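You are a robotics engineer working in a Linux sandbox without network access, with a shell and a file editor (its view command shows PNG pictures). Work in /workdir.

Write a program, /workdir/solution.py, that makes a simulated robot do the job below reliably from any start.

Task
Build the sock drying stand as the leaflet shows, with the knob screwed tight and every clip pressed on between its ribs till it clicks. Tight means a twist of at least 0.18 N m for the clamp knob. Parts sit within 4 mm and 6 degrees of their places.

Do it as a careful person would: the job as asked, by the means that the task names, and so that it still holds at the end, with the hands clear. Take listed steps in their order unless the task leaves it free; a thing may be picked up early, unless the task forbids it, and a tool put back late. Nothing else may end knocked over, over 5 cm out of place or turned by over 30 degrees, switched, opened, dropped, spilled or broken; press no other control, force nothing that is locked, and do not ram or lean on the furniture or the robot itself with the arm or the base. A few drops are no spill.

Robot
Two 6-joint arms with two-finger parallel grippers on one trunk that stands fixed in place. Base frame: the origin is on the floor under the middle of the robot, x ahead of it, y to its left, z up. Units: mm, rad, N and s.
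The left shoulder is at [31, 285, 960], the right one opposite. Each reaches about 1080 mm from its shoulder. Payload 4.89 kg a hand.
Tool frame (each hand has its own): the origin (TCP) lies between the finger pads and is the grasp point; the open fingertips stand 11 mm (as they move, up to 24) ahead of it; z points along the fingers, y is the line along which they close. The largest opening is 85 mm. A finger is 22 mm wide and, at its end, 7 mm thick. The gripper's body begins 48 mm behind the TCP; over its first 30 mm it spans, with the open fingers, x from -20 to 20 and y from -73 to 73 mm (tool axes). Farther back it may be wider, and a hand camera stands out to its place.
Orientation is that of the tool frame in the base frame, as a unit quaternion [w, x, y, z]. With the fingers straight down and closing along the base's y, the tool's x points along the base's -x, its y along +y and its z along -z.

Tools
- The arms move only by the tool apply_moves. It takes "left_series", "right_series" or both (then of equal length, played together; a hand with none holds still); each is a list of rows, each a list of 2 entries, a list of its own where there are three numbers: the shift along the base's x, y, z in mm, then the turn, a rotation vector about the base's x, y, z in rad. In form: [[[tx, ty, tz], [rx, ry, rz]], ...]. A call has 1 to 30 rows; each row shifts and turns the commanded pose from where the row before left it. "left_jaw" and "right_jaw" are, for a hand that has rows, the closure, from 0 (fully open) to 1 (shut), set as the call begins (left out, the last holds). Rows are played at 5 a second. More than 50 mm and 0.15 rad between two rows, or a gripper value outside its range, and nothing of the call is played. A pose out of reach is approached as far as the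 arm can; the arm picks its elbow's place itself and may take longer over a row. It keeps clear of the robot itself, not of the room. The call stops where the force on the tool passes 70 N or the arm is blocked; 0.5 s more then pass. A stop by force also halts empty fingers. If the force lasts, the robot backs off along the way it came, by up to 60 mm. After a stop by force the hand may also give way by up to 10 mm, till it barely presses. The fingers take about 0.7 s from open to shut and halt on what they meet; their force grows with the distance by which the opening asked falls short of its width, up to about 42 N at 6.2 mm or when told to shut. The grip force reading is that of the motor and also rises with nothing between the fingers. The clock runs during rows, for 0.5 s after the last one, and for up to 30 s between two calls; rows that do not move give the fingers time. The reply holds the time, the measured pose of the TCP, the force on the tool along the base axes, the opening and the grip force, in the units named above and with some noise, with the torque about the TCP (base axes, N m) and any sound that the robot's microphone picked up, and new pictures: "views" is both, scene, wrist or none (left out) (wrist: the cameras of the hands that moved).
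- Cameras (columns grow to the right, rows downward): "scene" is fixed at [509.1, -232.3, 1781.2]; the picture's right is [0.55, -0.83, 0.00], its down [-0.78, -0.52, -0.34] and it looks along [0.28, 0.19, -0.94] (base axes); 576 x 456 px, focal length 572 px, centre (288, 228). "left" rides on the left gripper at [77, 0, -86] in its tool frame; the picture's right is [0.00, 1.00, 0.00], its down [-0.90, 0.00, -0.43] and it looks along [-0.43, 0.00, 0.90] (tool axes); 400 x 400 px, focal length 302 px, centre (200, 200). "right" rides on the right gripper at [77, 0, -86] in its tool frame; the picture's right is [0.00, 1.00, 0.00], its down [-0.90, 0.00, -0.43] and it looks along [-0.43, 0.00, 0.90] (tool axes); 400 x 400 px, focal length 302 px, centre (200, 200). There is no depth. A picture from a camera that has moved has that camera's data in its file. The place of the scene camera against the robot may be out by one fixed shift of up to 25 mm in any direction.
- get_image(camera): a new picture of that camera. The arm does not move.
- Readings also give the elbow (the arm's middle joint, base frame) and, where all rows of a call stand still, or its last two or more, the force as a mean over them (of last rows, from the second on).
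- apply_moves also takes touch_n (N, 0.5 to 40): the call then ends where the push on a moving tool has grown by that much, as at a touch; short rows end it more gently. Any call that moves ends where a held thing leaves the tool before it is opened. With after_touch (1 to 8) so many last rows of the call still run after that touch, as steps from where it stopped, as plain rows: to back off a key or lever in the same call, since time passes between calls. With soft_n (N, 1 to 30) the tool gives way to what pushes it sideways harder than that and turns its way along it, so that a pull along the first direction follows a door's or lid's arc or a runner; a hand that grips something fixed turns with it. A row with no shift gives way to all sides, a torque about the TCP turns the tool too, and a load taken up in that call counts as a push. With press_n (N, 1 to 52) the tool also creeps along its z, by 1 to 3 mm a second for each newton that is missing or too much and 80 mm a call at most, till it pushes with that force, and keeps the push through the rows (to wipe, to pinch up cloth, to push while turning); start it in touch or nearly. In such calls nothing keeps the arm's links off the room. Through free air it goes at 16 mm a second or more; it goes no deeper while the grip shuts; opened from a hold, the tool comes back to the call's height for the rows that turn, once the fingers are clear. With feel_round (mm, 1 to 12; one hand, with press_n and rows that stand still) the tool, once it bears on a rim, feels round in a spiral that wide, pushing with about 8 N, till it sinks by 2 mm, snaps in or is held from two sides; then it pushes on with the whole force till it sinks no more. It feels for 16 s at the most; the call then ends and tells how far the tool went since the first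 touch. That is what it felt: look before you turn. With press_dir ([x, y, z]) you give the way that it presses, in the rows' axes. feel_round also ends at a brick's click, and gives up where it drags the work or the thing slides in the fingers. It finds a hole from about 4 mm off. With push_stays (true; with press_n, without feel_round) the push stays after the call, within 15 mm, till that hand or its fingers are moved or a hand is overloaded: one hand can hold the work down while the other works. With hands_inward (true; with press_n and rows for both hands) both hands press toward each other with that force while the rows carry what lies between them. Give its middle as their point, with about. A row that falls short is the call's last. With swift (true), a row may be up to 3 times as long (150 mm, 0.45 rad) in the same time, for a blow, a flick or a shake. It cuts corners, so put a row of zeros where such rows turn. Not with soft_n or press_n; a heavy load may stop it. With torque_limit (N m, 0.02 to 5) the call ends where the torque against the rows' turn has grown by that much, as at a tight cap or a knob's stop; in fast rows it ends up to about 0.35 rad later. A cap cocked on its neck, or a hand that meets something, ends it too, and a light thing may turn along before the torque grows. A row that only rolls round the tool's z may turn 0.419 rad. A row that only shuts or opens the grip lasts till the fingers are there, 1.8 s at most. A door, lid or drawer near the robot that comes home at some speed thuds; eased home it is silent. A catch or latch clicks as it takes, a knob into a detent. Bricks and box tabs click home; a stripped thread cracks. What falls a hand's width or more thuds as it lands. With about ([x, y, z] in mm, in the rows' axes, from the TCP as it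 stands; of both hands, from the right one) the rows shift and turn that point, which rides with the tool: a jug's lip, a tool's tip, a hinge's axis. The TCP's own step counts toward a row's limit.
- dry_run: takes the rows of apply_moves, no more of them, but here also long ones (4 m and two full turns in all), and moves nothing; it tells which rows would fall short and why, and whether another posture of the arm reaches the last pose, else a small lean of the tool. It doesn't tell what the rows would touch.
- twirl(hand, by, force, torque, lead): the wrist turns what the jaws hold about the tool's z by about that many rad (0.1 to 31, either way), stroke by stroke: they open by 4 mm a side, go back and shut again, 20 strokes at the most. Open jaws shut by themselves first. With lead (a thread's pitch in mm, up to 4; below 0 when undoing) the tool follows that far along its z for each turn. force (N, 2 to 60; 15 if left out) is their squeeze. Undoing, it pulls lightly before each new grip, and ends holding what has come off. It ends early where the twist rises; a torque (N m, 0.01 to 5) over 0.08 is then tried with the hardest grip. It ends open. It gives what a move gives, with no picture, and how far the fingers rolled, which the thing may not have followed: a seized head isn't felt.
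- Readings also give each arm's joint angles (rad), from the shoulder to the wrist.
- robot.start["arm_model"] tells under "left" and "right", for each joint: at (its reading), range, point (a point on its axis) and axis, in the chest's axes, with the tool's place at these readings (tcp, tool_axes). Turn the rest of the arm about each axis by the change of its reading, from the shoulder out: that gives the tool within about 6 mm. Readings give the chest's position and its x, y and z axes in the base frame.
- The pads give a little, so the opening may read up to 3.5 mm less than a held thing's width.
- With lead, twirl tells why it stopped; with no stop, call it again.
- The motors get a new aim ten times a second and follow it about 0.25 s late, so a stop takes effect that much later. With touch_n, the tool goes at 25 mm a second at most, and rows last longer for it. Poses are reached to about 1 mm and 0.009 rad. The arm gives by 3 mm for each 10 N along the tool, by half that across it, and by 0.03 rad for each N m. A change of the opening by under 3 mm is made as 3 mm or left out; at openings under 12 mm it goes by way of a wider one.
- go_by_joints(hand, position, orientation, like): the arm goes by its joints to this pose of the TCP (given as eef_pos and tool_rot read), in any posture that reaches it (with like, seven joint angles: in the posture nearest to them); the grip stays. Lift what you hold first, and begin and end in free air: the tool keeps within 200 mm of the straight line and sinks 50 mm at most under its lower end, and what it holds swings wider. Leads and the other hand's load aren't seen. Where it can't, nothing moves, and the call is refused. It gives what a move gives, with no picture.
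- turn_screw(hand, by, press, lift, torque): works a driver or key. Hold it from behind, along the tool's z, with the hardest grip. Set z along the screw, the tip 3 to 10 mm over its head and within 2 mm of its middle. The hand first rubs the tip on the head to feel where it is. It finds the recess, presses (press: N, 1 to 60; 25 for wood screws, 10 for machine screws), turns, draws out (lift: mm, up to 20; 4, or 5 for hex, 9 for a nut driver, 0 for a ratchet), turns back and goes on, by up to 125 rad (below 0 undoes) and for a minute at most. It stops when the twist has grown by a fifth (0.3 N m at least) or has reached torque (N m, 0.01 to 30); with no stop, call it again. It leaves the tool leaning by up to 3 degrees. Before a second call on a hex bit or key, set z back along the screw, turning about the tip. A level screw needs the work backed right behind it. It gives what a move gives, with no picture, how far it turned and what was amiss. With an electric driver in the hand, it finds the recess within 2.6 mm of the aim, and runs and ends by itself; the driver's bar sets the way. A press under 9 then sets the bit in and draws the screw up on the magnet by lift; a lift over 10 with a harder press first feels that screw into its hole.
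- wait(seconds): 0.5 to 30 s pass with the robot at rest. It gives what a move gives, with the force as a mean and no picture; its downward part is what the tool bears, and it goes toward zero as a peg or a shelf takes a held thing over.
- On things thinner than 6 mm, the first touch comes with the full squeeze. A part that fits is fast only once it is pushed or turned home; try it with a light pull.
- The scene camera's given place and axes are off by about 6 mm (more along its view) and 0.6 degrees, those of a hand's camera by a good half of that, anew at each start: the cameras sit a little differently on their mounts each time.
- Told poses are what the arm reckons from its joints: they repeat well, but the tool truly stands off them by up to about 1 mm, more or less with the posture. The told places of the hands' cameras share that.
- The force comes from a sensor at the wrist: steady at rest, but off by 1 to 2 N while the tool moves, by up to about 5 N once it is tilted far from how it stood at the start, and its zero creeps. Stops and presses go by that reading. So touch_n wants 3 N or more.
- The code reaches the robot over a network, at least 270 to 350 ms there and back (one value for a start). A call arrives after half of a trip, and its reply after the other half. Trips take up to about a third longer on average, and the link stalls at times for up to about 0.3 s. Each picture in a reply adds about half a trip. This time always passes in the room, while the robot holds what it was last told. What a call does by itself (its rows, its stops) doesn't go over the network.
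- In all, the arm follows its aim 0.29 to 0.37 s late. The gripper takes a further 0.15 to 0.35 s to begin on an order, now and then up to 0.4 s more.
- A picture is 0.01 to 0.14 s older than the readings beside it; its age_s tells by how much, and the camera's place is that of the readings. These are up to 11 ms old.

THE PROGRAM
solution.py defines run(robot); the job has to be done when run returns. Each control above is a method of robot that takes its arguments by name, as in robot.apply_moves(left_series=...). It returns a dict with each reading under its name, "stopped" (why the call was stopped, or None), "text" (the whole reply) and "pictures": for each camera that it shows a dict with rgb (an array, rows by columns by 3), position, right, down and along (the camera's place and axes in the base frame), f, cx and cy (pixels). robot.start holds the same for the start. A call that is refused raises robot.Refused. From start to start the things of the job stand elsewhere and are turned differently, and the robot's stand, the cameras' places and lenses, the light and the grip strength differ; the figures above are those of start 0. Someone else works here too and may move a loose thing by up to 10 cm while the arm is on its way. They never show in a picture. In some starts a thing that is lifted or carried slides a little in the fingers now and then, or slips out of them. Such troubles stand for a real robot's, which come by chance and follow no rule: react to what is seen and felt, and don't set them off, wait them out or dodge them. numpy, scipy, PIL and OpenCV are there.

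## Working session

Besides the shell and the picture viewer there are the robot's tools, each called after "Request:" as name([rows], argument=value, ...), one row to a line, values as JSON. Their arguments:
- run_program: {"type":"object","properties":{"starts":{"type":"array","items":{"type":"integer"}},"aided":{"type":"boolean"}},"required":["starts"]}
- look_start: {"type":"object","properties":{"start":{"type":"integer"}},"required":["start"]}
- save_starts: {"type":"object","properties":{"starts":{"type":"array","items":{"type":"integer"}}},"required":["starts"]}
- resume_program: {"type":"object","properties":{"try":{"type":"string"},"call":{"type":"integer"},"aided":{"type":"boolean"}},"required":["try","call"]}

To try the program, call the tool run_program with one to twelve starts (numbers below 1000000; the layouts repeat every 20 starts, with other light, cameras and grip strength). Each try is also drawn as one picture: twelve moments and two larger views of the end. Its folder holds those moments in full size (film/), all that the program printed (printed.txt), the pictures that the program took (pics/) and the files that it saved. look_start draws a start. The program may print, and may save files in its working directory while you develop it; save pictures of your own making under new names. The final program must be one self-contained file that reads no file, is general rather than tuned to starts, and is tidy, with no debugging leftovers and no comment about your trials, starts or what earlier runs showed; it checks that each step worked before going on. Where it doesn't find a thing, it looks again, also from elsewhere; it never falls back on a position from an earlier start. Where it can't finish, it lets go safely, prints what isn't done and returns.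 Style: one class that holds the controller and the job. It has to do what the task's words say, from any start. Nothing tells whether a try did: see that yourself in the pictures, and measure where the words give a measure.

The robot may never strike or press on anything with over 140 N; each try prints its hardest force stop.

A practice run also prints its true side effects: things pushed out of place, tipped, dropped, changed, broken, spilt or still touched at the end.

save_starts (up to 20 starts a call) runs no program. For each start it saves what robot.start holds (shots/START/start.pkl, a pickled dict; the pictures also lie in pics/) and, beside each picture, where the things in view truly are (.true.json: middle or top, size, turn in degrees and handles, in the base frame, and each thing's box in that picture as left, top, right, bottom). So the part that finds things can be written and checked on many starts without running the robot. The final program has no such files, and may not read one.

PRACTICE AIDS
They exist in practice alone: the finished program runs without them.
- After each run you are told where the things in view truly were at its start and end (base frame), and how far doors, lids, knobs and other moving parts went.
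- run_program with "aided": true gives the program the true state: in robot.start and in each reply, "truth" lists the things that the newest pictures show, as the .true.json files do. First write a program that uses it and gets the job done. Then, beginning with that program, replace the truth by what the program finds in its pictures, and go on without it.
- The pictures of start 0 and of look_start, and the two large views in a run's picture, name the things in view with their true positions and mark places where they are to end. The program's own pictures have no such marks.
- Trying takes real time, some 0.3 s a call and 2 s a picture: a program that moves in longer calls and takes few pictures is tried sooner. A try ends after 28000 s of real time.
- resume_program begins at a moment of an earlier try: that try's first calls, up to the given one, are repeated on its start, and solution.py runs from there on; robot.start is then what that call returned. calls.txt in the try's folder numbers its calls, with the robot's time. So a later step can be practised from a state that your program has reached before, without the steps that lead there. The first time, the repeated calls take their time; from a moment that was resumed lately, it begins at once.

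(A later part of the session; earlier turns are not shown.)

```bash
cd /workdir && ls && wc -l src/*.py my/*.py
```

```text
__pycache__
build.sh
my
pics
runs
shots
solution.py
src
start0
tmp
   205 src/a_geom.py
   392 src/b_vision.py
   320 src/c_plan.py
   784 src/d_job.py
    57 my/base.py
    44 my/dev.py
    27 my/e1.py
    74 my/e2.py
    25 my/e3.py
    88 my/e4.py
    24 my/e5.py
    90 my/footer.py
   176 my/mock.py
    11 my/mont.py
    25 my/rect.py
    22 my/show.py
     4 my/sub.py
  2368 total
```

```bash
cd /workdir && cat src/d_job.py
```

```text
# ---------------------------------------------------------------------------- the job

FINGERS_DOWN = tool_axes(-Z, Y)
MOST_STEPS, MOST_SETBACKS = 120, 30
TIGHT = 0.26               # the twist (N m) that the knob is given, with a margin over the 0.18 asked for
NUDGES = [pose(8 * way) for way in drum(1, (0,), 6)]
SLIDES = [pose((x, 0, z), angle * Y) for x, z, angle in (
    (0, 7, 0), (0, -7, 0), (7, 0, 0), (-7, 0, 0), (0, 0, 0.2), (0, 0, -0.2), (0, 14, 0), (0, 0, 0.4), (0, 0, -0.4))]


def by_cost(options):
    return sorted(options, key=lambda option: option[0])


def matches(result):
    return result.share > 0.6 and result.weakest > 0.3


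def station(arm, kind, at, grasp, things):
    """The poses in free air from which the open hand (back) and the laden one (above) reach a part's place."""
    tool = at @ grasp.pose
    back = way_out(arm, tool, -tool[:3, 2], 48, things + [make_thing(kind, at)], grasp.width + SLACK)
    for direction in () if back is None else (Z, -tool[:3, 2]):
        above = way_out(arm, tool, direction, 24, things, grasp.width, (kind, inverse(grasp.pose)))
        if above is not None:
            return Record(back=back, above=above)
    return None


def seat_station(arm, kind, at, grasp, things):
    """The same for a seat, which the part enters straight from above."""
    tool, where = at @ grasp.pose, SEATS[kind]
    over = shifted(tool, where.rise * Z)
    above = shifted(over, -where.aside * unit(tool[:3, 0] * (1, 1, 0)))
    joints = solve(arm, straight(tool, over, 15) + [above], SPARE)
    if np.isnan(joints).any() or clearance(body(arm, joints, grasp.width), things).min() < 1:
        return None
    back = way_out(arm, tool, -tool[:3, 2], 48, things + [make_thing(kind, at)], grasp.width + SLACK)
    return None if back is None else Record(back=back, above=above)


class StandBuilder:
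    """The controller and the job.  A step that fails raises RuntimeError, and the next one starts afresh."""

    def __init__(self, robot):
        self.robot = robot
        self.arms = [make_arm(robot.start, hand) for hand in HANDS]
        self.things, self.lost = [], []
        self.area = self.site = self.busy = None
        self.tight = self.inspected = False
        self.setbacks, self.screwed = 0, 0.0
        self.random = np.random.default_rng(0)
        self.read(robot.start)

    # ------------------------------------------------------------------------ what is known

    def read(self, reply):
        self.reply = reply
        for arm in self.arms:
            w, *xyz = reply[f"{arm.name}_tool_rot"]
            arm.tool = pose(reply[f"{arm.name}_eef_pos"], Rotation.from_quat([*xyz, w]).as_matrix())
            arm.joints = np.delete(reply[f"{arm.name}_joint angles"], 2)
            arm.opening = reply[f"{arm.name}_opening"]
            if arm.part:
                arm.part.pose = arm.tool @ inverse(arm.grasp.pose)

    def other(self, arm):
        return without(self.arms, arm)[0]

    def spheres(self, arm):
        return body(arm, arm.joints, arm.opening)[0]

    def of_kind(self, *kinds):
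        return [thing for thing in self.things if thing.kind in kinds]

    def loose(self, *kinds):
        return [thing for thing in self.of_kind(*kinds or SEATS) if not thing.base]

    def built(self, *kinds):
        return [thing for kind in kinds for thing in self.of_kind(kind) if thing.base]

    def borne_by(self, base):
        """A part with all that it bears."""
        return [base] + [part for thing in self.things if thing.base is base for part in self.borne_by(thing)]

    def displace(self, base, motion):
        for thing in self.borne_by(base):
            thing.pose = motion @ thing.pose

    def lose(self, *things):
        self.things = without(self.things, *things)
        self.lost = without(self.lost, *things) + list(things)

    def doubt(self, point, radius):
        self.lose(*[part for part in self.loose() if distance_to(part, [point])[0] < radius])

    def whim(self):
        """A random cost that grows with the setbacks, so that what has failed is tried another way."""
        return self.random.random() * min(self.setbacks, 4) * 0.5

    # ------------------------------------------------------------------------ moving

    def move(self, arm, tools=(), opening=None, still=1, look=False, **options):
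        """Takes a hand through poses, one a row.  Gives its camera's view at the end, if asked to look."""
        tools = [arm.tool, *tools]
        tools = tools[1:] + tools[-1:] * still
        if opening is not None:
            options[f"{arm.name}_jaw"] = float(np.clip(1 - opening / 85, 0, 1))
        while tools:
            batch, tools = tools[:MOST_ROWS], tools[MOST_ROWS:]
            options[f"{arm.name}_series"] = [[(end - start)[:3, 3].tolist(), turn_between(start, end).round(6).tolist()]
                                             for start, end in zip([arm.tool, *batch], batch)]
            self.read(self.robot.apply_moves(views="wrist" if look and not tools else "none", **options))
            arm.clicked |= any(sound in self.reply["text"] for sound in ("snap", "click"))
            if arm.part and (arm.opening < arm.grasp.width - 5 or "left the tool" in (self.reply["stopped"] or "")):
                part, arm.part = arm.part, None
                self.lose(part)
                raise RuntimeError(f"the {part.kind} slipped out of the hand")
            if self.reply["stopped"]:
                if not options.keys() & {"touch_n", "torque_limit", "press_n"}:
                    raise RuntimeError(self.reply["stopped"])
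                break
        return make_view(self.reply["pictures"][arm.name], arm.tool, arm.opening, arm.mount) if look else None

    def feel_along(self, arm, *tools, step=5.0):
        """Goes slowly by straight ways till a touch.  Gives how far short of the last pose it stopped."""
        way = [at for start, end in zip([arm.tool, *tools], tools) for at in straight(start, end, step)]
        self.move(arm, way, touch_n=4.5)
        return norm((arm.tool - tools[-1])[:3, 3])

    def travel(self, arm, tool, opening=None, lead=None, look=True):
        """Goes through free air to a pose, first straight to lead if that is given."""
        start, end = arm.joints if lead is None else solve(arm, lead), solve(arm, tool)
        load = arm.part and (arm.part.kind, inverse(arm.grasp.pose))
        way = not np.isnan([start, end]).any() and route(
            arm, start, end, without(self.things, arm.part), self.spheres(self.other(arm)),
            arm.opening if opening is None else (arm.opening, opening), load)
        if not way:
            raise RuntimeError("there is no free way for the hand")
        view = self.move(arm, ([] if lead is None else straight(arm.tool, lead, 25)) + way, opening, 2 * look, look)
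        if look and rows_needed([arm.tool, tool])[0] > 0.3:
            raise RuntimeError("the hand fell short")
        return view

    def back_off(self, arm):
        """Takes a hand into free air: up if it holds a part, else back along its fingers."""
        load = arm.part and (arm.part.kind, inverse(arm.grasp.pose))
        things, other = without(self.things, arm.part), self.spheres(self.other(arm))
        here = body(arm, arm.joints, arm.opening, load)
        if clearance(here, things, other, CRUISE)[0] < FREE / 2:
            ways = (Z, -arm.tool[:3, 2])[::1 if load else -1]
            ends = [way_out(arm, arm.tool, way, 24, things, arm.opening, load, other, 0) for way in ways]
            self.feel_along(arm, next((end for end in ends if end is not None), shifted(arm.tool, 60 * ways[0])))

    def park(self, arm):
        rest_pose = pose((520, -450 * arm.mirror[1], 1050), FINGERS_DOWN)
        if norm((arm.tool - rest_pose)[:3, 3]) > 30:
            self.travel(arm, rest_pose, look=False)

    def use(self, arm):
        self.park(self.other(arm))
        self.busy = arm

    # ------------------------------------------------------------------------ looking

    def survey(self):
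        """Looks over the table with both hands, finds where their cameras truly sit, and finds the things."""
        views = []
        for arm, stops in zip(self.arms, ((120, 320, 520), (-70, -260, -450))):
            own = [self.travel(arm, pose((768, y, 1076), turn(0.11 * Y) @ FINGERS_DOWN), 85) for y in stops]
            errors = [error for error, share in map(mount_error, own) if share > 0.6]
            arm.mount = np.median(errors, 0) if errors else arm.mount
            for view in own:
                view.eye += view.gripper.pose[:3, :3] @ arm.mount
            views += own
        self.things = list(filter(None, [find_leaflet(views)]))
        for kind, count in COUNTS.items():
            found = find(views, kind, self.things, count)
            self.things += found
            if kind != "batten":
                self.lost += [make_thing(kind, pose((850, 0, TABLE))) for _ in range(count - len(found))]
        corners = np.vstack([placed(thing.pose, thing.shape.corners) for thing in self.of_kind(*COUNTS)] + [[800, 0, 0]])
        self.area = corners[:, :2].min(0), corners[:, :2].max(0)
        self.lose(*self.of_kind("foot"))    # its socket's heading shows only from nearer by

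    def look_at(self, point, distance):
        """A view of a point by whichever open hand gets to point at it most easily."""
        options = []
        for arm, tilt, further in itertools.product(self.arms, (0, 0.3, 0.6, 0.9), (0, 80, 160)):
            lean = turn(tilt * unit(np.cross(point - arm.base, Z)))
            place = point + (distance + further) * lean[:, 2]
            tools = [pose(place, lean @ turn(k * QUARTER / 2 * Z) @ FINGERS_DOWN) for k in range(8)]
            for tool, joints in zip(tools, solve(arm, tools, SPARE)):
                if not np.isnan(joints[0]):
                    cost = (3 * tilt + further / 40 + (arm is not self.busy) + apart(point, arm.base) / 300
                            + np.abs(joints - arm.joints).max() / 2 + 2 * self.whim())
                    options.append((cost, arm, tool, joints))
        for _, arm, tool, joints in by_cost(options):
            if clearance(body(arm, joints, 85), self.things, None, CRUISE)[0] > FREE:
                self.use(arm)
                return self.travel(arm, tool, 85)
        return None

    def search(self):
        """Finds a lost thing: where it was last, and then over the whole table."""
        wanted = min(self.lost, key=lambda thing: list(COUNTS).index(thing.kind))
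        last, distance = middle_of(wanted), 130 if wanted.kind == "foot" else 210
        sweep = [np.array([x, y, TABLE]) for x in (700, 950) for y in range(-500, 700, 220)]
        stops = [(np.append(last[:2], TABLE + 12), distance)]
        stops += [(point, 280) for point in sorted(sweep, key=lambda point: apart(point, last))]
        closer_looks = 4
        while stops:
            point, far = stops.pop(0)
            view = self.look_at(point, far)
            for thing in sorted(self.lost, key=lambda thing: thing is not wanted) if view else ():
                for found in find([view], thing.kind, self.things, 1, point):
                    if apart(middle_of(found), point) < 80 and (far == distance or thing.kind != "foot"):
                        self.restore(thing, found.pose)
                    elif thing is wanted and closer_looks:
                        closer_looks -= 1
                        stops.insert(0, (middle_of(found), distance))
            if len(without(self.lost, wanted)) == len(self.lost):
                return
        self.setbacks += MOST_SETBACKS // 3
        raise RuntimeError(f"the {wanted.kind} is nowhere to be seen")

    def restore(self, thing, at):
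        if thing.kind == "foot":    # it looks alike in four turns, and what it bears goes with it
            at = at @ pose(rotation=round((heading_of(thing.pose) - heading_of(at)) / QUARTER) * QUARTER * Z)
        self.displace(thing, at @ inverse(thing.pose))
        self.lost = without(self.lost, thing)
        self.things.append(thing)

    def refit(self, view, thing, spread, frame=None, starts=(), hiding=()):
        """Fits a thing, with all that it bears, to a view, and moves it there if it matches."""
        group = self.borne_by(thing)
        result = best_fit(view, group, [view.gripper, *hiding, *without(self.things, *group)], spread, frame, starts)
        if matches(result):
            self.displace(thing, result.motion)
        return result

    def see_lying(self, view, part):
        """Makes sure that a part lies where it is thought to, and learns just where."""
        if not matches(self.refit(view, part, ON_TABLE, starts=NUDGES)):
            self.lose(part)
            raise RuntimeError(f"the {part.kind} is not where it was")

    def see_held(self, view, arm):
        """Learns how a part sits between the fingers."""
        part, pads = arm.part, arm.tool @ pose((fingertip(arm.opening) - 8) * Z)
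        others = [view.gripper, *without(self.things, part)]
        result = fit(view, [part], others, AS_GRASPED, pads)
        if not matches(result) or norm(placed(result.motion, middle_of(part)) - middle_of(part)) > 1.2:
            result = best_fit(view, [part], others, SLID, pads, SLIDES)
        if matches(result):
            part.pose = result.motion @ part.pose
            arm.grasp.pose = inverse(part.pose) @ arm.tool
        return matches(result)

    def see_stand(self, view):
        """Learns how the stand's parts lean and turn in their play.  Tells whether it is there at all."""
        built = self.built(*PLAY)
        if not built:
            return self.refit(view, self.of_kind("foot")[0], (3, 3, 1e-3, 1e-3, 1e-3, 0.02)).share > 0.35
        shares = []
        for part in built:
            height, play = PLAY[part.kind]
            if self.tight and part.kind != "pole":
                play = (*play[:3], 1e-3, 1e-3, play[5])
            shares.append(self.refit(view, part, play, part.pose @ pose(height * Z)).share)
        return max(shares) > 0.5

    def shows_seated(self, view, part):
        """Whether a view shows a part in its seat, or at least nothing else where it would show."""
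        others = [view.gripper, *without(self.things, part)]
        result = fit(view, [part], others, (1, 1, 1, 0.01, 0.02, 0.4 if part.kind == "knob" else 0.02), part.pose)
        return result.share > 0.55 or result.count < 20

    # ------------------------------------------------------------------------ planning

    def picks(self, part, at, arms=None):
        """The (cost, arm, grasp, joints) of a part's grasps that are in reach."""
        support = support_under(placed(at, part.shape.middle), without(self.things, part))
        options = list(grasps(part.kind, at, TABLE + (SUPPORTS[support.kind] if support else 0)))
        return [(grasp.cost + 0.7 * (arm is not self.busy) + 0.15 * np.abs(joints - arm.joints).max()
                 + 4 * ramp(joints[2], 0.45, 0.1) + self.whim(), arm, grasp, joints)
< truncated lines 289-474 >
...) if grasp.cost < 2.5))

    # ------------------------------------------------------------------------ handling

    def take(self, arm, part, grasp):
        """From a pose behind it, closes the fingers on a part."""
        tool, start = part.pose @ grasp.pose, arm.tool
        behind = shifted(tool, -tool[:3, 2] * norm((tool - start)[:3, 3]))
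        if np.isnan(solve(arm, [behind, tool])).any():
            raise RuntimeError(f"the {part.kind} lies out of reach")
        if self.feel_along(arm, behind, tool) < 3:
            self.move(arm, opening=0)
            if -3.5 < arm.opening - grasp.width < 2.5:
                offset = (inverse(tool) @ arm.tool)[:3, 3] * (1, 0, 1)
                arm.part, arm.grasp = part, Record(pose=grasp.pose @ pose(offset), width=grasp.width)
                return
            self.move(arm, opening=grasp.width + SLACK)
        self.move(arm, straight(arm.tool, behind, 25))
        if not self.other(arm).part:
            self.doubt(tool[:3, 3], 45)
            self.lose(part)
        raise RuntimeError(f"the fingers did not get the {part.kind}")

    def release(self, arm):
        """Lets go and draws back along the fingers.  Gives the view from there."""
        opening, arm.part = arm.grasp.width + SLACK, None
        direction = -arm.tool[:3, 2]
        back = way_out(arm, arm.tool, direction, 48, self.things, opening, None, self.spheres(self.other(arm)), 0)
        way = straight(arm.tool, shifted(arm.tool, 60 * direction) if back is None else back, 20)
        self.move(arm, opening=opening)
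        return self.move(arm, way, still=2, look=True)

    def carry_out(self, plan):
        """Picks a part up, hands it over if need be, and seats it or sets it down."""
        arm, part = plan.arm, plan.part
        stops = station(arm, part.kind, part.pose, plan.grasp, without(self.things, part))
        self.use(arm)
        before = part.pose
        self.see_lying(self.travel(arm, stops.back, plan.grasp.width + SLACK), part)
        if rows_needed([before, part.pose])[0] > 0.2:
            stops = station(arm, part.kind, part.pose, plan.grasp, without(self.things, part))
            if not stops:
                return
        self.take(arm, part, plan.grasp)
        lead = stops.above
        if plan.meeting is not None:
            arm, lead = self.hand_over(arm, plan, lead), None
        if plan.seat:
            self.seat_part(arm, plan.seat, lead)
        else:
            self.set_down(arm, plan.spot, lead)

    def rake(self, plan):
        arm, part = plan.arm, plan.part
        self.use(arm)
        self.see_lying(self.travel(arm, plan.back, 0), part)
        tool = part.pose @ plan.hook.pose
        if np.isnan(solve(arm, tool)).any():
            raise RuntimeError(f"the {part.kind} lies out of reach")
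        self.feel_along(arm, shifted(tool, 40 * unit(Z - tool[:3, 2])), tool)
        self.feel_along(arm, shifted(arm.tool, plan.shift))
        self.displace(part, pose((arm.tool - tool)[:3, 3] * (0.7, 0.7, 0)))
        self.lose(part)
        self.move(arm, straight(arm.tool, shifted(arm.tool, 60 * Z), 20))

    def hand_over(self, giver, plan, lead):
        """Passes a part to the other hand, and gives that hand."""
        part, taker = giver.part, self.other(giver)
        self.see_held(self.travel(giver, plan.meeting @ giver.grasp.pose, lead=lead), giver)
        tool, opening = part.pose @ plan.take.pose, plan.take.width + SLACK
        back = way_out(taker, tool, -tool[:3, 2], 48, self.things, opening, None, self.spheres(giver), 0)
        if back is None:
            raise RuntimeError("the hands cannot meet")
        view = self.travel(taker, back, opening)
        if giver.opening < giver.grasp.width - 5:
            giver.part = None
            self.lose(part)
            raise RuntimeError(f"the {part.kind} slipped out of the hand")
        self.refit(view, part, OFFERED, part.pose, hiding=[Record(shape=gripper_shape(round(giver.opening)), pose=giver.tool)])
        giver.grasp.pose = inverse(part.pose) @ giver.tool
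        self.take(taker, part, plan.take)
        self.release(giver)
        self.use(taker)
        return taker

    def set_down(self, arm, at, lead=None):
        part = arm.part
        stops = station(arm, part.kind, at, arm.grasp, without(self.things, part))
        above = stops.above if stops else shifted(at @ arm.grasp.pose, 70 * Z)
        self.see_held(self.travel(arm, above, lead=lead), arm)
        tool = at @ arm.grasp.pose
        if self.feel_along(arm, shifted(tool, (above - tool)[:3, 3] * Z), shifted(tool, -3 * Z)) > 12:
            self.move(arm, straight(arm.tool, above, 25))
            self.lose(*[thing for thing in without(self.loose(), part) if distance_to(thing, [at[:3, 3]])[0] < 80])
            raise RuntimeError(f"something lies where the {part.kind} was to go")
        view = self.release(arm)
        part.pose = at
        self.see_lying(view, part)

    def seat_part(self, arm, option, lead):
        """Puts the held part into its seat, lets go, and looks whether it sits there."""
        part, where = arm.part, SEATS[arm.part.kind]
        for nudge in (0, 1.2, -1.2):
            at = seat_pose(part.kind, option.base, option.place)
            stops = seat_station(arm, part.kind, at, arm.grasp, without(self.things, part))
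            if not stops:
                raise RuntimeError(f"the {part.kind} sits askew in the hand")
            view = self.travel(arm, stops.above, lead=lead)
            self.see_held(view, arm)
            if not self.see_stand(view):
                self.lose(*self.of_kind("foot"))
                raise RuntimeError("the stand is not where it was")
            at = seat_pose(part.kind, option.base, option.place)
            tool = at @ pose(nudge * X) @ arm.grasp.pose
            over = shifted(tool, (where.entry + 6) * Z)
            self.move(arm, straight(arm.tool, over, 15), still=2)
            if self.push_home(arm, over, tool):
                break
            lead = shifted(arm.tool, (over - arm.tool)[2, 3] * Z + 8 * Z)
            self.feel_along(arm, lead)
        else:
            raise RuntimeError(f"the {part.kind} does not go into its seat")
        view = self.release(arm)
        part.pose, part.base = option.base.pose @ option.place, option.base
        self.see_stand(view)
        if not self.shows_seated(view, part):
            part.base = None
            self.lose(part)
            raise RuntimeError(f"the {part.kind} did not stay in its seat")

    def push_home(self, arm, over, tool):
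        """Lowers the held part into its seat.  Tells whether it went all the way, a clip with its click."""
        def height():
            return (arm.tool - tool)[2, 3]

        arm.clicked, down = False, dict(press_dir=[0, 0, -1])
        self.feel_along(arm, over, shifted(tool, -5 * Z), step=4)
        allowed = 3.5 if arm.part.kind == "knob" else 7
        if height() > allowed:
            self.move(arm, still=3, press_n=10, feel_round=3, **down)
        if height() > allowed or arm.part.kind not in ("blue", "yellow"):
            return height() <= allowed
        for force in (13, 22, 32):
            if not arm.clicked:
                self.move(arm, still=3, press_n=force, **down)
        return arm.clicked

    def slide_foot(self):
        """Draws the foot by its socket to the stand's site."""
        foot = self.of_kind("foot")[0]
        things = without(self.things, foot)
        for _, arm, grasp, _ in by_cost(self.picks(foot, foot.pose)):
            start, end = foot.pose @ grasp.pose, self.site @ grasp.pose
            joints, opening = solve(arm, straight(start, end, 20), SPARE), grasp.width + SLACK
            back = way_out(arm, start, -start[:3, 2], 72, self.things, opening)
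            if back is not None and np.isfinite(joints).all() and clearance(body(arm, joints, opening), things).min() > 5:
                break
        else:
            raise RuntimeError("no hand can slide the foot")
        self.use(arm)
        self.see_lying(self.travel(arm, back, opening), foot)
        self.take(arm, foot, grasp)
        self.move(arm, straight(arm.tool, self.site @ arm.grasp.pose, 14), still=2)
        view = self.release(arm)
        foot.pose = pose(foot.pose[:3, 3] * (1, 1, 0) + TABLE * Z, heading_of(foot.pose) * Z)
        self.see_lying(view, foot)

    def tighten(self):
        """Screws the knob down stroke by stroke, till it resists with the twist that is wanted."""
        knob, swing = self.of_kind("knob")[0], 2.8
        arm = min(self.arms, key=lambda arm: apart(arm.base, knob.pose[:3, 3]) - 30 * (arm is self.busy))
        grasp = next(grasp for grasp in grasps("knob", np.eye(4), -np.inf) if grasp.final)
        tools = [pose(knob.pose[:3, 3] + 4.5 * Z, k * QUARTER * Z) @ grasp.pose for k in range(4)]
        tool, joints = min(zip(tools, solve(arm, tools)), key=lambda pair: np.nan_to_num(abs(pair[1][5]), nan=9))
        tool, opening = tool @ pose(rotation=(-swing - arm.mirror[1] * joints[5]) * Z), grasp.width + SLACK
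        self.use(arm)
        self.travel(arm, shifted(tool, 45 * Z), opening, look=False)
        if self.feel_along(arm, tool) > 3:
            raise RuntimeError("the fingers do not get round the knob")

        def rolls(start, end, step):
            angles = np.linspace(start, end, int(abs(end - start) / step) + 2)[1:]
            return [tool @ pose(rotation=angle * Z) for angle in angles]

        for _ in range(12):
            idle = self.reply[f"{arm.name}_wrist_torque"][2]
            self.move(arm, opening=0)
            if abs(arm.opening - grasp.width) > 6:
                self.move(arm, opening=opening)
                raise RuntimeError("the fingers did not get the knob")
            sink = -Z * min(PITCH * swing / np.pi, (inverse(knob.base.pose) @ knob.pose)[2, 3] - 216)
            tool, knob.pose, free_run = shifted(tool, sink), shifted(knob.pose, sink), np.clip(30 - self.screwed, 0, 2 * swing)
            self.move(arm, [tool] + rolls(0, free_run, ROW_ROLL) + rolls(free_run, 2 * swing, 0.12), still=0, torque_limit=TIGHT)
            angle = arm.mirror[1] * arm.joints[5] + swing
            self.screwed += angle
            if self.reply["stopped"] and self.screwed > 25:
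                self.move(arm, still=3)
                self.tight = True
                break
            self.move(arm, opening=opening)
            self.move(arm, rolls(angle, 0, ROW_ROLL))
        arm.grasp = grasp
        view = self.release(arm)
        if not self.tight:
            raise RuntimeError("the knob does not get tight")
        self.square_up(knob)
        self.see_stand(view)

    def square_up(self, knob):
        """The tight knob has pressed the hub and the arms level."""
        for part in self.built(*PLAY):
            height = PLAY[part.kind][0]
            level = pose(placed(part.pose, height * Z) - height * Z, heading_of(part.pose) * Z)
            self.displace(part, level @ inverse(part.pose))
        knob.pose = knob.base.pose @ pose(216 * Z)

    def inspect(self):
        """Looks the finished stand over from above; a clip that is gone has to be found again."""
        view = self.look_at(middle_of(self.of_kind("hub")[0]), 250)
        if view and self.see_stand(view):
            for clip in self.of_kind("blue", "yellow"):
                if not self.shows_seated(view, clip):
                    clip.base = None
                    self.lose(clip)
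        self.inspected = not self.lost

    # ------------------------------------------------------------------------ the course of the job

    def step(self):
        """Does the next thing that is due.  Tells whether there was any."""
        holder = next((arm for arm in self.arms if arm.part), None)
        due = [kind for kind in SEATS if self.loose(kind)]
        if self.area is None:
            self.survey()
        elif holder:
            self.put_away(holder)
        elif self.lost:
            self.search()
        elif self.site is None:
            self.choose_site()
        elif "pole" in due and self.clear_site():
            pass
        elif not self.tight and set(due) <= {"blue", "yellow"}:
            self.tighten()
        elif due:
            plan = self.plan(due[0])
            (self.rake if hasattr(plan, "hook") else self.carry_out)(plan)
        elif not self.inspected:
            self.inspect()
        else:
            return False
        return True

    def clear_site(self):
        """Moves one part out of the way, or else the foot to its site.  Tells whether there was need."""
        parts = [part for part in self.loose() if not self.out_of_the_way(part, part.pose)]
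        plans = [self.plan_set_down(part, self.picks(part, part.pose), self.out_of_the_way) for part in parts]
        if any(plans):
            self.carry_out(min(filter(None, plans), key=lambda plan: plan.cost))
            return True
        foot = self.of_kind("foot")[0]
        if apart(foot.pose[:3, 3], self.site[:3, 3]) > 10 or norm(turn_between(foot.pose, self.site)) > 0.12:
            self.slide_foot()
            return True
        return False

    def put_away(self, arm):
        """Frees a hand of the part that a setback has left in it."""
        plan = arm.part.kind != "foot" and self.plan_set_down(arm.part, [(0, arm, arm.grasp, arm.joints)])
        if plan:
            self.use(arm)
            self.set_down(arm, plan.spot)
        else:
            self.let_go(arm)

    def let_go(self, arm):
        """Lowers a held part till something bears it, and opens the hand."""
        part = arm.part
        self.feel_along(arm, shifted(arm.tool, (TABLE - 3 - placed(part.pose, part.shape.corners)[:, 2].min()) * Z))
        self.release(arm)
        self.lose(part)

    def attempt(self, action, *arguments):
        """Gives an action's result, or counts a setback and gives True."""
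        try:
            return action(*arguments)
        except (RuntimeError, self.robot.Refused) as trouble:
            print(f"Setback: {trouble}.")
            self.setbacks += 1
            return True

    def build(self):
        for _ in range(MOST_STEPS):
            setbacks = self.setbacks
            if not self.attempt(self.step) or self.setbacks >= MOST_SETBACKS:
                break
            for arm in self.arms * (self.setbacks > setbacks):
                self.attempt(self.back_off, arm)
        for arm in self.arms:
            if arm.part:
                self.attempt(self.let_go, arm)
            self.attempt(self.back_off, arm)
            self.attempt(self.park, arm)
        undone = [f"{missing} x {kind}" for kind in SEATS
                  if (missing := COUNTS[kind] - len(self.built(kind)))]
        undone += ["the knob is not tight"] * (not self.tight)
        print("Not done: " + ", ".join(undone) + "." if undone else "The stand is built.")


def run(robot):
    StandBuilder(robot).build()
```

```bash
cd /workdir && sed -n 280,480p src/d_job.py
```

```text
    # ------------------------------------------------------------------------ planning

    def picks(self, part, at, arms=None):
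        """The (cost, arm, grasp, joints) of a part's grasps that are in reach."""
        support = support_under(placed(at, part.shape.middle), without(self.things, part))
        options = list(grasps(part.kind, at, TABLE + (SUPPORTS[support.kind] if support else 0)))
        return [(grasp.cost + 0.7 * (arm is not self.busy) + 0.15 * np.abs(joints - arm.joints).max()
                 + 4 * ramp(joints[2], 0.45, 0.1) + self.whim(), arm, grasp, joints)
                for arm in arms or self.arms if options
                for grasp, joints in zip(options, solve(arm, [at @ grasp.pose for grasp in options], STRETCHED))
                if not np.isnan(joints[0])]

    def free_seats(self, kind):
        """The seats that a kind has yet to fill; those that balance the stand cost less."""
        centre = self.of_kind("foot")[0].pose[:3, 3]
        taken = [part.pose[:3, 3] for part in self.built(kind)]
        seats = [Record(base=base, place=place, pose=seat_pose(kind, base, place))
                 for base in self.of_kind(SEATS[kind].base) for place in SEATS[kind].poses]
        for option in seats:
            offset = option.pose[:3, 3] - centre
            option.cost = apart(offset, sum(centre - point for point in taken)) / max(apart(offset, 0), 20)
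        return [option for option in seats if all(apart(option.pose[:3, 3], point) > 12 for point in taken)]

    def seatings(self, seats, arm, grasp, start):
        """The (cost, seat) of those seats that a grasp brings into reach."""
        tools = np.array([option.pose @ grasp.pose for option in seats])
        return [(option.cost + 2 * (1 + tool[2, 2]) + 0.3 * np.abs(joints - start).max() + self.whim(), option)
                for option, tool, joints in zip(seats, tools, solve(arm, tools, SPARE)) if not np.isnan(joints[0])]

    def plan_direct(self, part, at):
        """One grasp that takes a part from a pose into a seat."""
        seats, things, blocked = self.free_seats(part.kind), without(self.things, part), []
        options = [(cost + more, arm, grasp, option) for cost, arm, grasp, joints in self.picks(part, at) if grasp.final
                   for more, option in self.seatings(seats, arm, grasp, joints)]
        for cost, arm, grasp, option in by_cost(options):
            if (arm.name, id(grasp)) in blocked:
                continue
            if not station(arm, part.kind, at, grasp, things):
                blocked.append((arm.name, id(grasp)))
            elif seat_station(arm, part.kind, option.pose, grasp, things):
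                return Record(cost=cost, part=part, arm=arm, grasp=grasp, meeting=None, seat=option)
        return None

    def plan_handover(self, part, at):
        """A grasp, and a place in the air where the other hand takes the part over to seat it."""
        kind, seats, things = part.kind, self.free_seats(part.kind), without(self.things, part)
        places = box((740, 810), range(-300, 301, 100), (870, 960, 1070))
        costs = (places[:, 2] - 870) / 150 + apart(places, at[:3, 3]) / 400 + ramp(apart(places, self.site[:3, 3]), 200, 100)
        takes = [(grasp.cost, taker, grasp, option) for taker in self.arms for grasp in grasps(kind, np.eye(4), -np.inf)
                 if grasp.final for option in itertools.islice(
                     (option for _, option in by_cost(self.seatings(seats, taker, grasp, taker.joints))
                      if seat_station(taker, kind, option.pose, grasp, things)), 1)]
        pairs = [(cost + more, giver, grasp, taker, take, option) for cost, giver, grasp, _ in self.picks(part, at)
                 for more, taker, take, option in takes if taker is not giver]
        for cost, giver, grasp, taker, take, option in by_cost(pairs):
            meetings = self.meetings(kind, giver, grasp, taker, take, places, costs, things)
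            if hands_fit(grasp, take) and station(giver, kind, at, grasp, things):
                for meeting in meetings:
                    return Record(cost=cost, part=part, arm=giver, grasp=grasp, meeting=meeting, take=take, seat=option)
        return None

    @staticmethod
    def meetings(kind, giver, grasp, taker, take, places, costs, things):
        """Free poses of a part at which the two hands hold it from above, each from its own side."""
        first, second = grasp.pose[:3, 2], take.pose[:3, 2]
        upright = tool_axes(-Z, giver.mirror[1] * Y) @ tool_axes(unit(first + second), unit(first - second)).T
        headings = (0, 0.35, -0.35, 0.7, -0.7)
        poses = np.array([pose(place - rotation @ SHAPES[kind].middle, rotation) for heading in headings
                          for rotation in [turn(heading * Z) @ upright] for place in places])
        giving, taking = solve(giver, poses @ grasp.pose, 2 * SPARE), solve(taker, poses @ take.pose, 2 * SPARE)
        costs = np.add.outer(np.abs(headings), costs).ravel() + 0 * (giving + taking)[:, 0]
        for k in np.argsort(costs)[:min(60, np.isfinite(costs).sum())]:
            held = things + [make_thing(kind, poses[k])]
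            givers, takers = body(giver, giving[k], grasp.width), body(taker, taking[k], take.width)
            if clearance(np.hstack([givers, takers]), things, None, CRUISE)[0] > 2 * FREE and all(
                    way_out(arm, tool, -tool[:3, 2], 48, held, width + SLACK, None, other[0]) is not None
                    for arm, tool, width, other in ((giver, poses[k] @ grasp.pose, grasp.width, takers),
                                                    (taker, poses[k] @ take.pose, take.width, givers))):
                yield poses[k]

    def free_spots(self, part):
        """The (cost, point) of roomy places among the parts, near this one and in easy reach."""
        low, high = self.area
        points = box(np.arange(low[0] + 40, high[0] - 40, 15), np.arange(low[1] + 30, high[1] - 30, 15), (TABLE + 8,))
        room = np.min([distance_to(thing, points) for thing in without(self.things, part)] + [self.off_track(points)], 0)
        reach = np.min([apart(points, arm.base) for arm in self.arms], 0)
        costs = (3 * ramp(room, part.shape.radius + 50, 20) + ramp(reach, 760, 1060) * 5 + ramp(points[:, 0], low[0] + 90, low[0])
                 + apart(points, middle_of(part)) / 400 + 6 * ramp(apart(points, self.site[:3, 3]), 250, 150))
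        costs[room < 25] = np.inf
        spots = []
        while len(spots) < 24 and costs.min() < np.inf:
            spots.append((costs.min() + self.whim(), points[costs.argmin()] * (1, 1, 0)))
            costs[apart(points, spots[-1][1]) < 40] = np.inf
        return spots

    def plan_set_down(self, part, picks, suits=None):
        """One of these grasps, and a place on the table for the part that suits what is to follow."""
        kind, things = part.kind, without(self.things, part)
        future = things + finished_stand(self.site)
        targets = [(cost + 3 * rank, shifted(pose(rotation=k * 30 * DEGREE * Z) @ way.poses[0], point))
                   for cost, point in self.free_spots(part) for rank, way in SET_DOWN[kind] for k in range(12)]
        poses = np.array([at for _, at in targets]).reshape(-1, 4, 4)
        options = []
        for cost, arm, grasp, start in picks:
            tools = poses @ grasp.pose
            costs = ([more for more, _ in targets] + 3 * (1 + tools[:, 2, 2])
                     + 0.3 * np.abs(solve(arm, tools, SPARE) - start).max(1))
            usable = np.nonzero(np.isfinite(costs) & (tools[:, 2, 2] < -0.45))[0]
            if len(usable) and (arm.part or station(arm, kind, part.pose, grasp, things)):
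                options += [(cost + costs[k], arm, grasp, k) for k in usable]
        refused = set()
        for cost, arm, grasp, k in by_cost(options)[:1500]:
            at = poses[k]
            corners = placed(at, part.shape.corners)[:, :2]
            if k in refused or (corners < self.area[0]).any() or (corners > self.area[1]).any():
                continue
            points = placed(at, part_points(kind))
            if min([distance_to(thing, points).min() for thing in things] + [self.off_track(points).min()]) < 10:
                refused.add(k)
            elif station(arm, kind, at, grasp, future):
                if not suits or suits(part, at):
                    return Record(cost=cost, part=part, arm=arm, grasp=grasp, meeting=None, seat=None, spot=at)
                refused.add(k)
        return None

    def plan_rake(self, part):
        """A way to draw a part that no grasp gets at to where one may."""
        things = without(self.things, part)
        options = [(hook.cost + apart(middle_of(part), arm.base) / 50 - length / 50 + self.whim(), arm, hook, length)
                   for arm in self.arms for hook in hooks(part, arm.base) for length in (45, 75, 110)]
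        for cost, arm, hook, length in by_cost(options):
            tool, shifts = part.pose @ hook.pose, np.linspace(0, length * hook.pull, 8)
            joints = solve(arm, [shifted(tool, shift) for shift in shifts], STRETCHED)
            points = (hook.points + shifts[1:, None]).reshape(-1, 3)
            if (np.isfinite(joints).all() and points[:, 0].min() > self.area[0][0]
                    and clearance(body(arm, joints, 0), things).min() > 2
                    and all(distance_to(thing, points).min() > -1 for thing in things)):
                back = way_out(arm, tool, -tool[:3, 2], 48, self.things, 0)
                if back is not None:
                    return Record(cost=cost, part=part, arm=arm, hook=hook, back=back, shift=shifts[-1])
        return None

    def plan(self, kind):
        """The next move towards seating a part of this kind, by the simplest means that there is."""
        def one_step_left(part, at):
            return self.plan_direct(part, at) or (kind == "arm" and self.plan_handover(part, at))

        parts = self.loose(kind)
        neighbours = [thing for thing in without(self.loose(), *parts)
                      if any(distance_to(thing, [middle_of(part)])[0] < 110 for part in parts)]
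        means = ((parts, lambda part: self.plan_direct(part, part.pose)),
                 (parts * (kind == "arm"), lambda part: self.plan_handover(part, part.pose)),
                 (parts, lambda part: self.plan_set_down(part, self.picks(part, part.pose), one_step_left)),
                 (parts * (kind != "arm"), lambda part: self.plan_handover(part, part.pose)),
                 (parts, lambda part: self.plan_set_down(part, self.picks(part, part.pose))),
                 ([part for part in parts if not self.picks(part, part.pose)], self.plan_rake),
                 (neighbours, lambda part: self.plan_set_down(part, self.picks(part, part.pose))),
                 (parts, self.plan_rake))
        for candidates, planner in means:
            plans = list(filter(None, map(planner, candidates)))
            if plans:
                return min(plans, key=lambda plan: plan.cost)
        self.lose(*parts)
        raise RuntimeError(f"no hand can get at the {kind}")

    def off_track(self, points, site=None):
        """How far points lie from the track along which the foot has yet to slide."""
        start, end = self.of_kind("foot")[0].pose[:3, 3], (self.site if site is None else site)[:3, 3]
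        return np.min([apart(points, point) for point in np.linspace(start, end, 12)], 0) - 85

    def choose_site(self):
        """Picks a place for the stand that both hands reach all round, with the fewest parts to clear away."""
        foot = self.of_kind("foot")[0].pose
        outlines = [(thing.kind in SEATS, placed(thing.pose, part_points(thing.kind)))
                    for thing in without(self.things, *self.of_kind("foot"))]
        options = []
        for point in box(np.arange(0, 101, 15) + max(self.area[0][0] + 75, 715), np.arange(-90, 61, 15), (TABLE,)):
            cost = max(apart(point, arm.base) - 810 + 30 * arm.mirror[1] for arm in self.arms) / 20
            for movable, points in outlines:
                track = self.off_track(points, pose(point)).min()
                cost += (max(track < 12, ramp(apart(points.mean(0), point), 210, 130)) if movable else 20 * (track < 15))
            options.append((cost, point))
        _, point = by_cost(options)[0]
        turned = (SITE_HEADING - heading_of(foot) + QUARTER / 2) % QUARTER - QUARTER / 2
        self.site = pose(point, (heading_of(foot) + turned) * Z)

    def out_of_the_way(self, part, at):
        """Whether a part in this pose is off the foot's track, and can be taken from beside the stand."""
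        if self.off_track(placed(at, part_points(part.kind))).min() < 10:
            return False
        fixed = finished_stand(self.site) + self.of_kind("leaflet", "batten")
        return (part.kind in ("pole", "hub") or apart(placed(at, part.shape.middle), self.site[:3, 3]) > 260
                or any(station(arm, part.kind, at, grasp, fixed)
                       for _, arm, grasp, _ in by_cost(self.picks(part, at)) if grasp.cost < 2.5))

    # ------------------------------------------------------------------------ handling

    def take(self, arm, part, grasp):
        """From a pose behind it, closes the fingers on a part."""
        tool, start = part.pose @ grasp.pose, arm.tool
```

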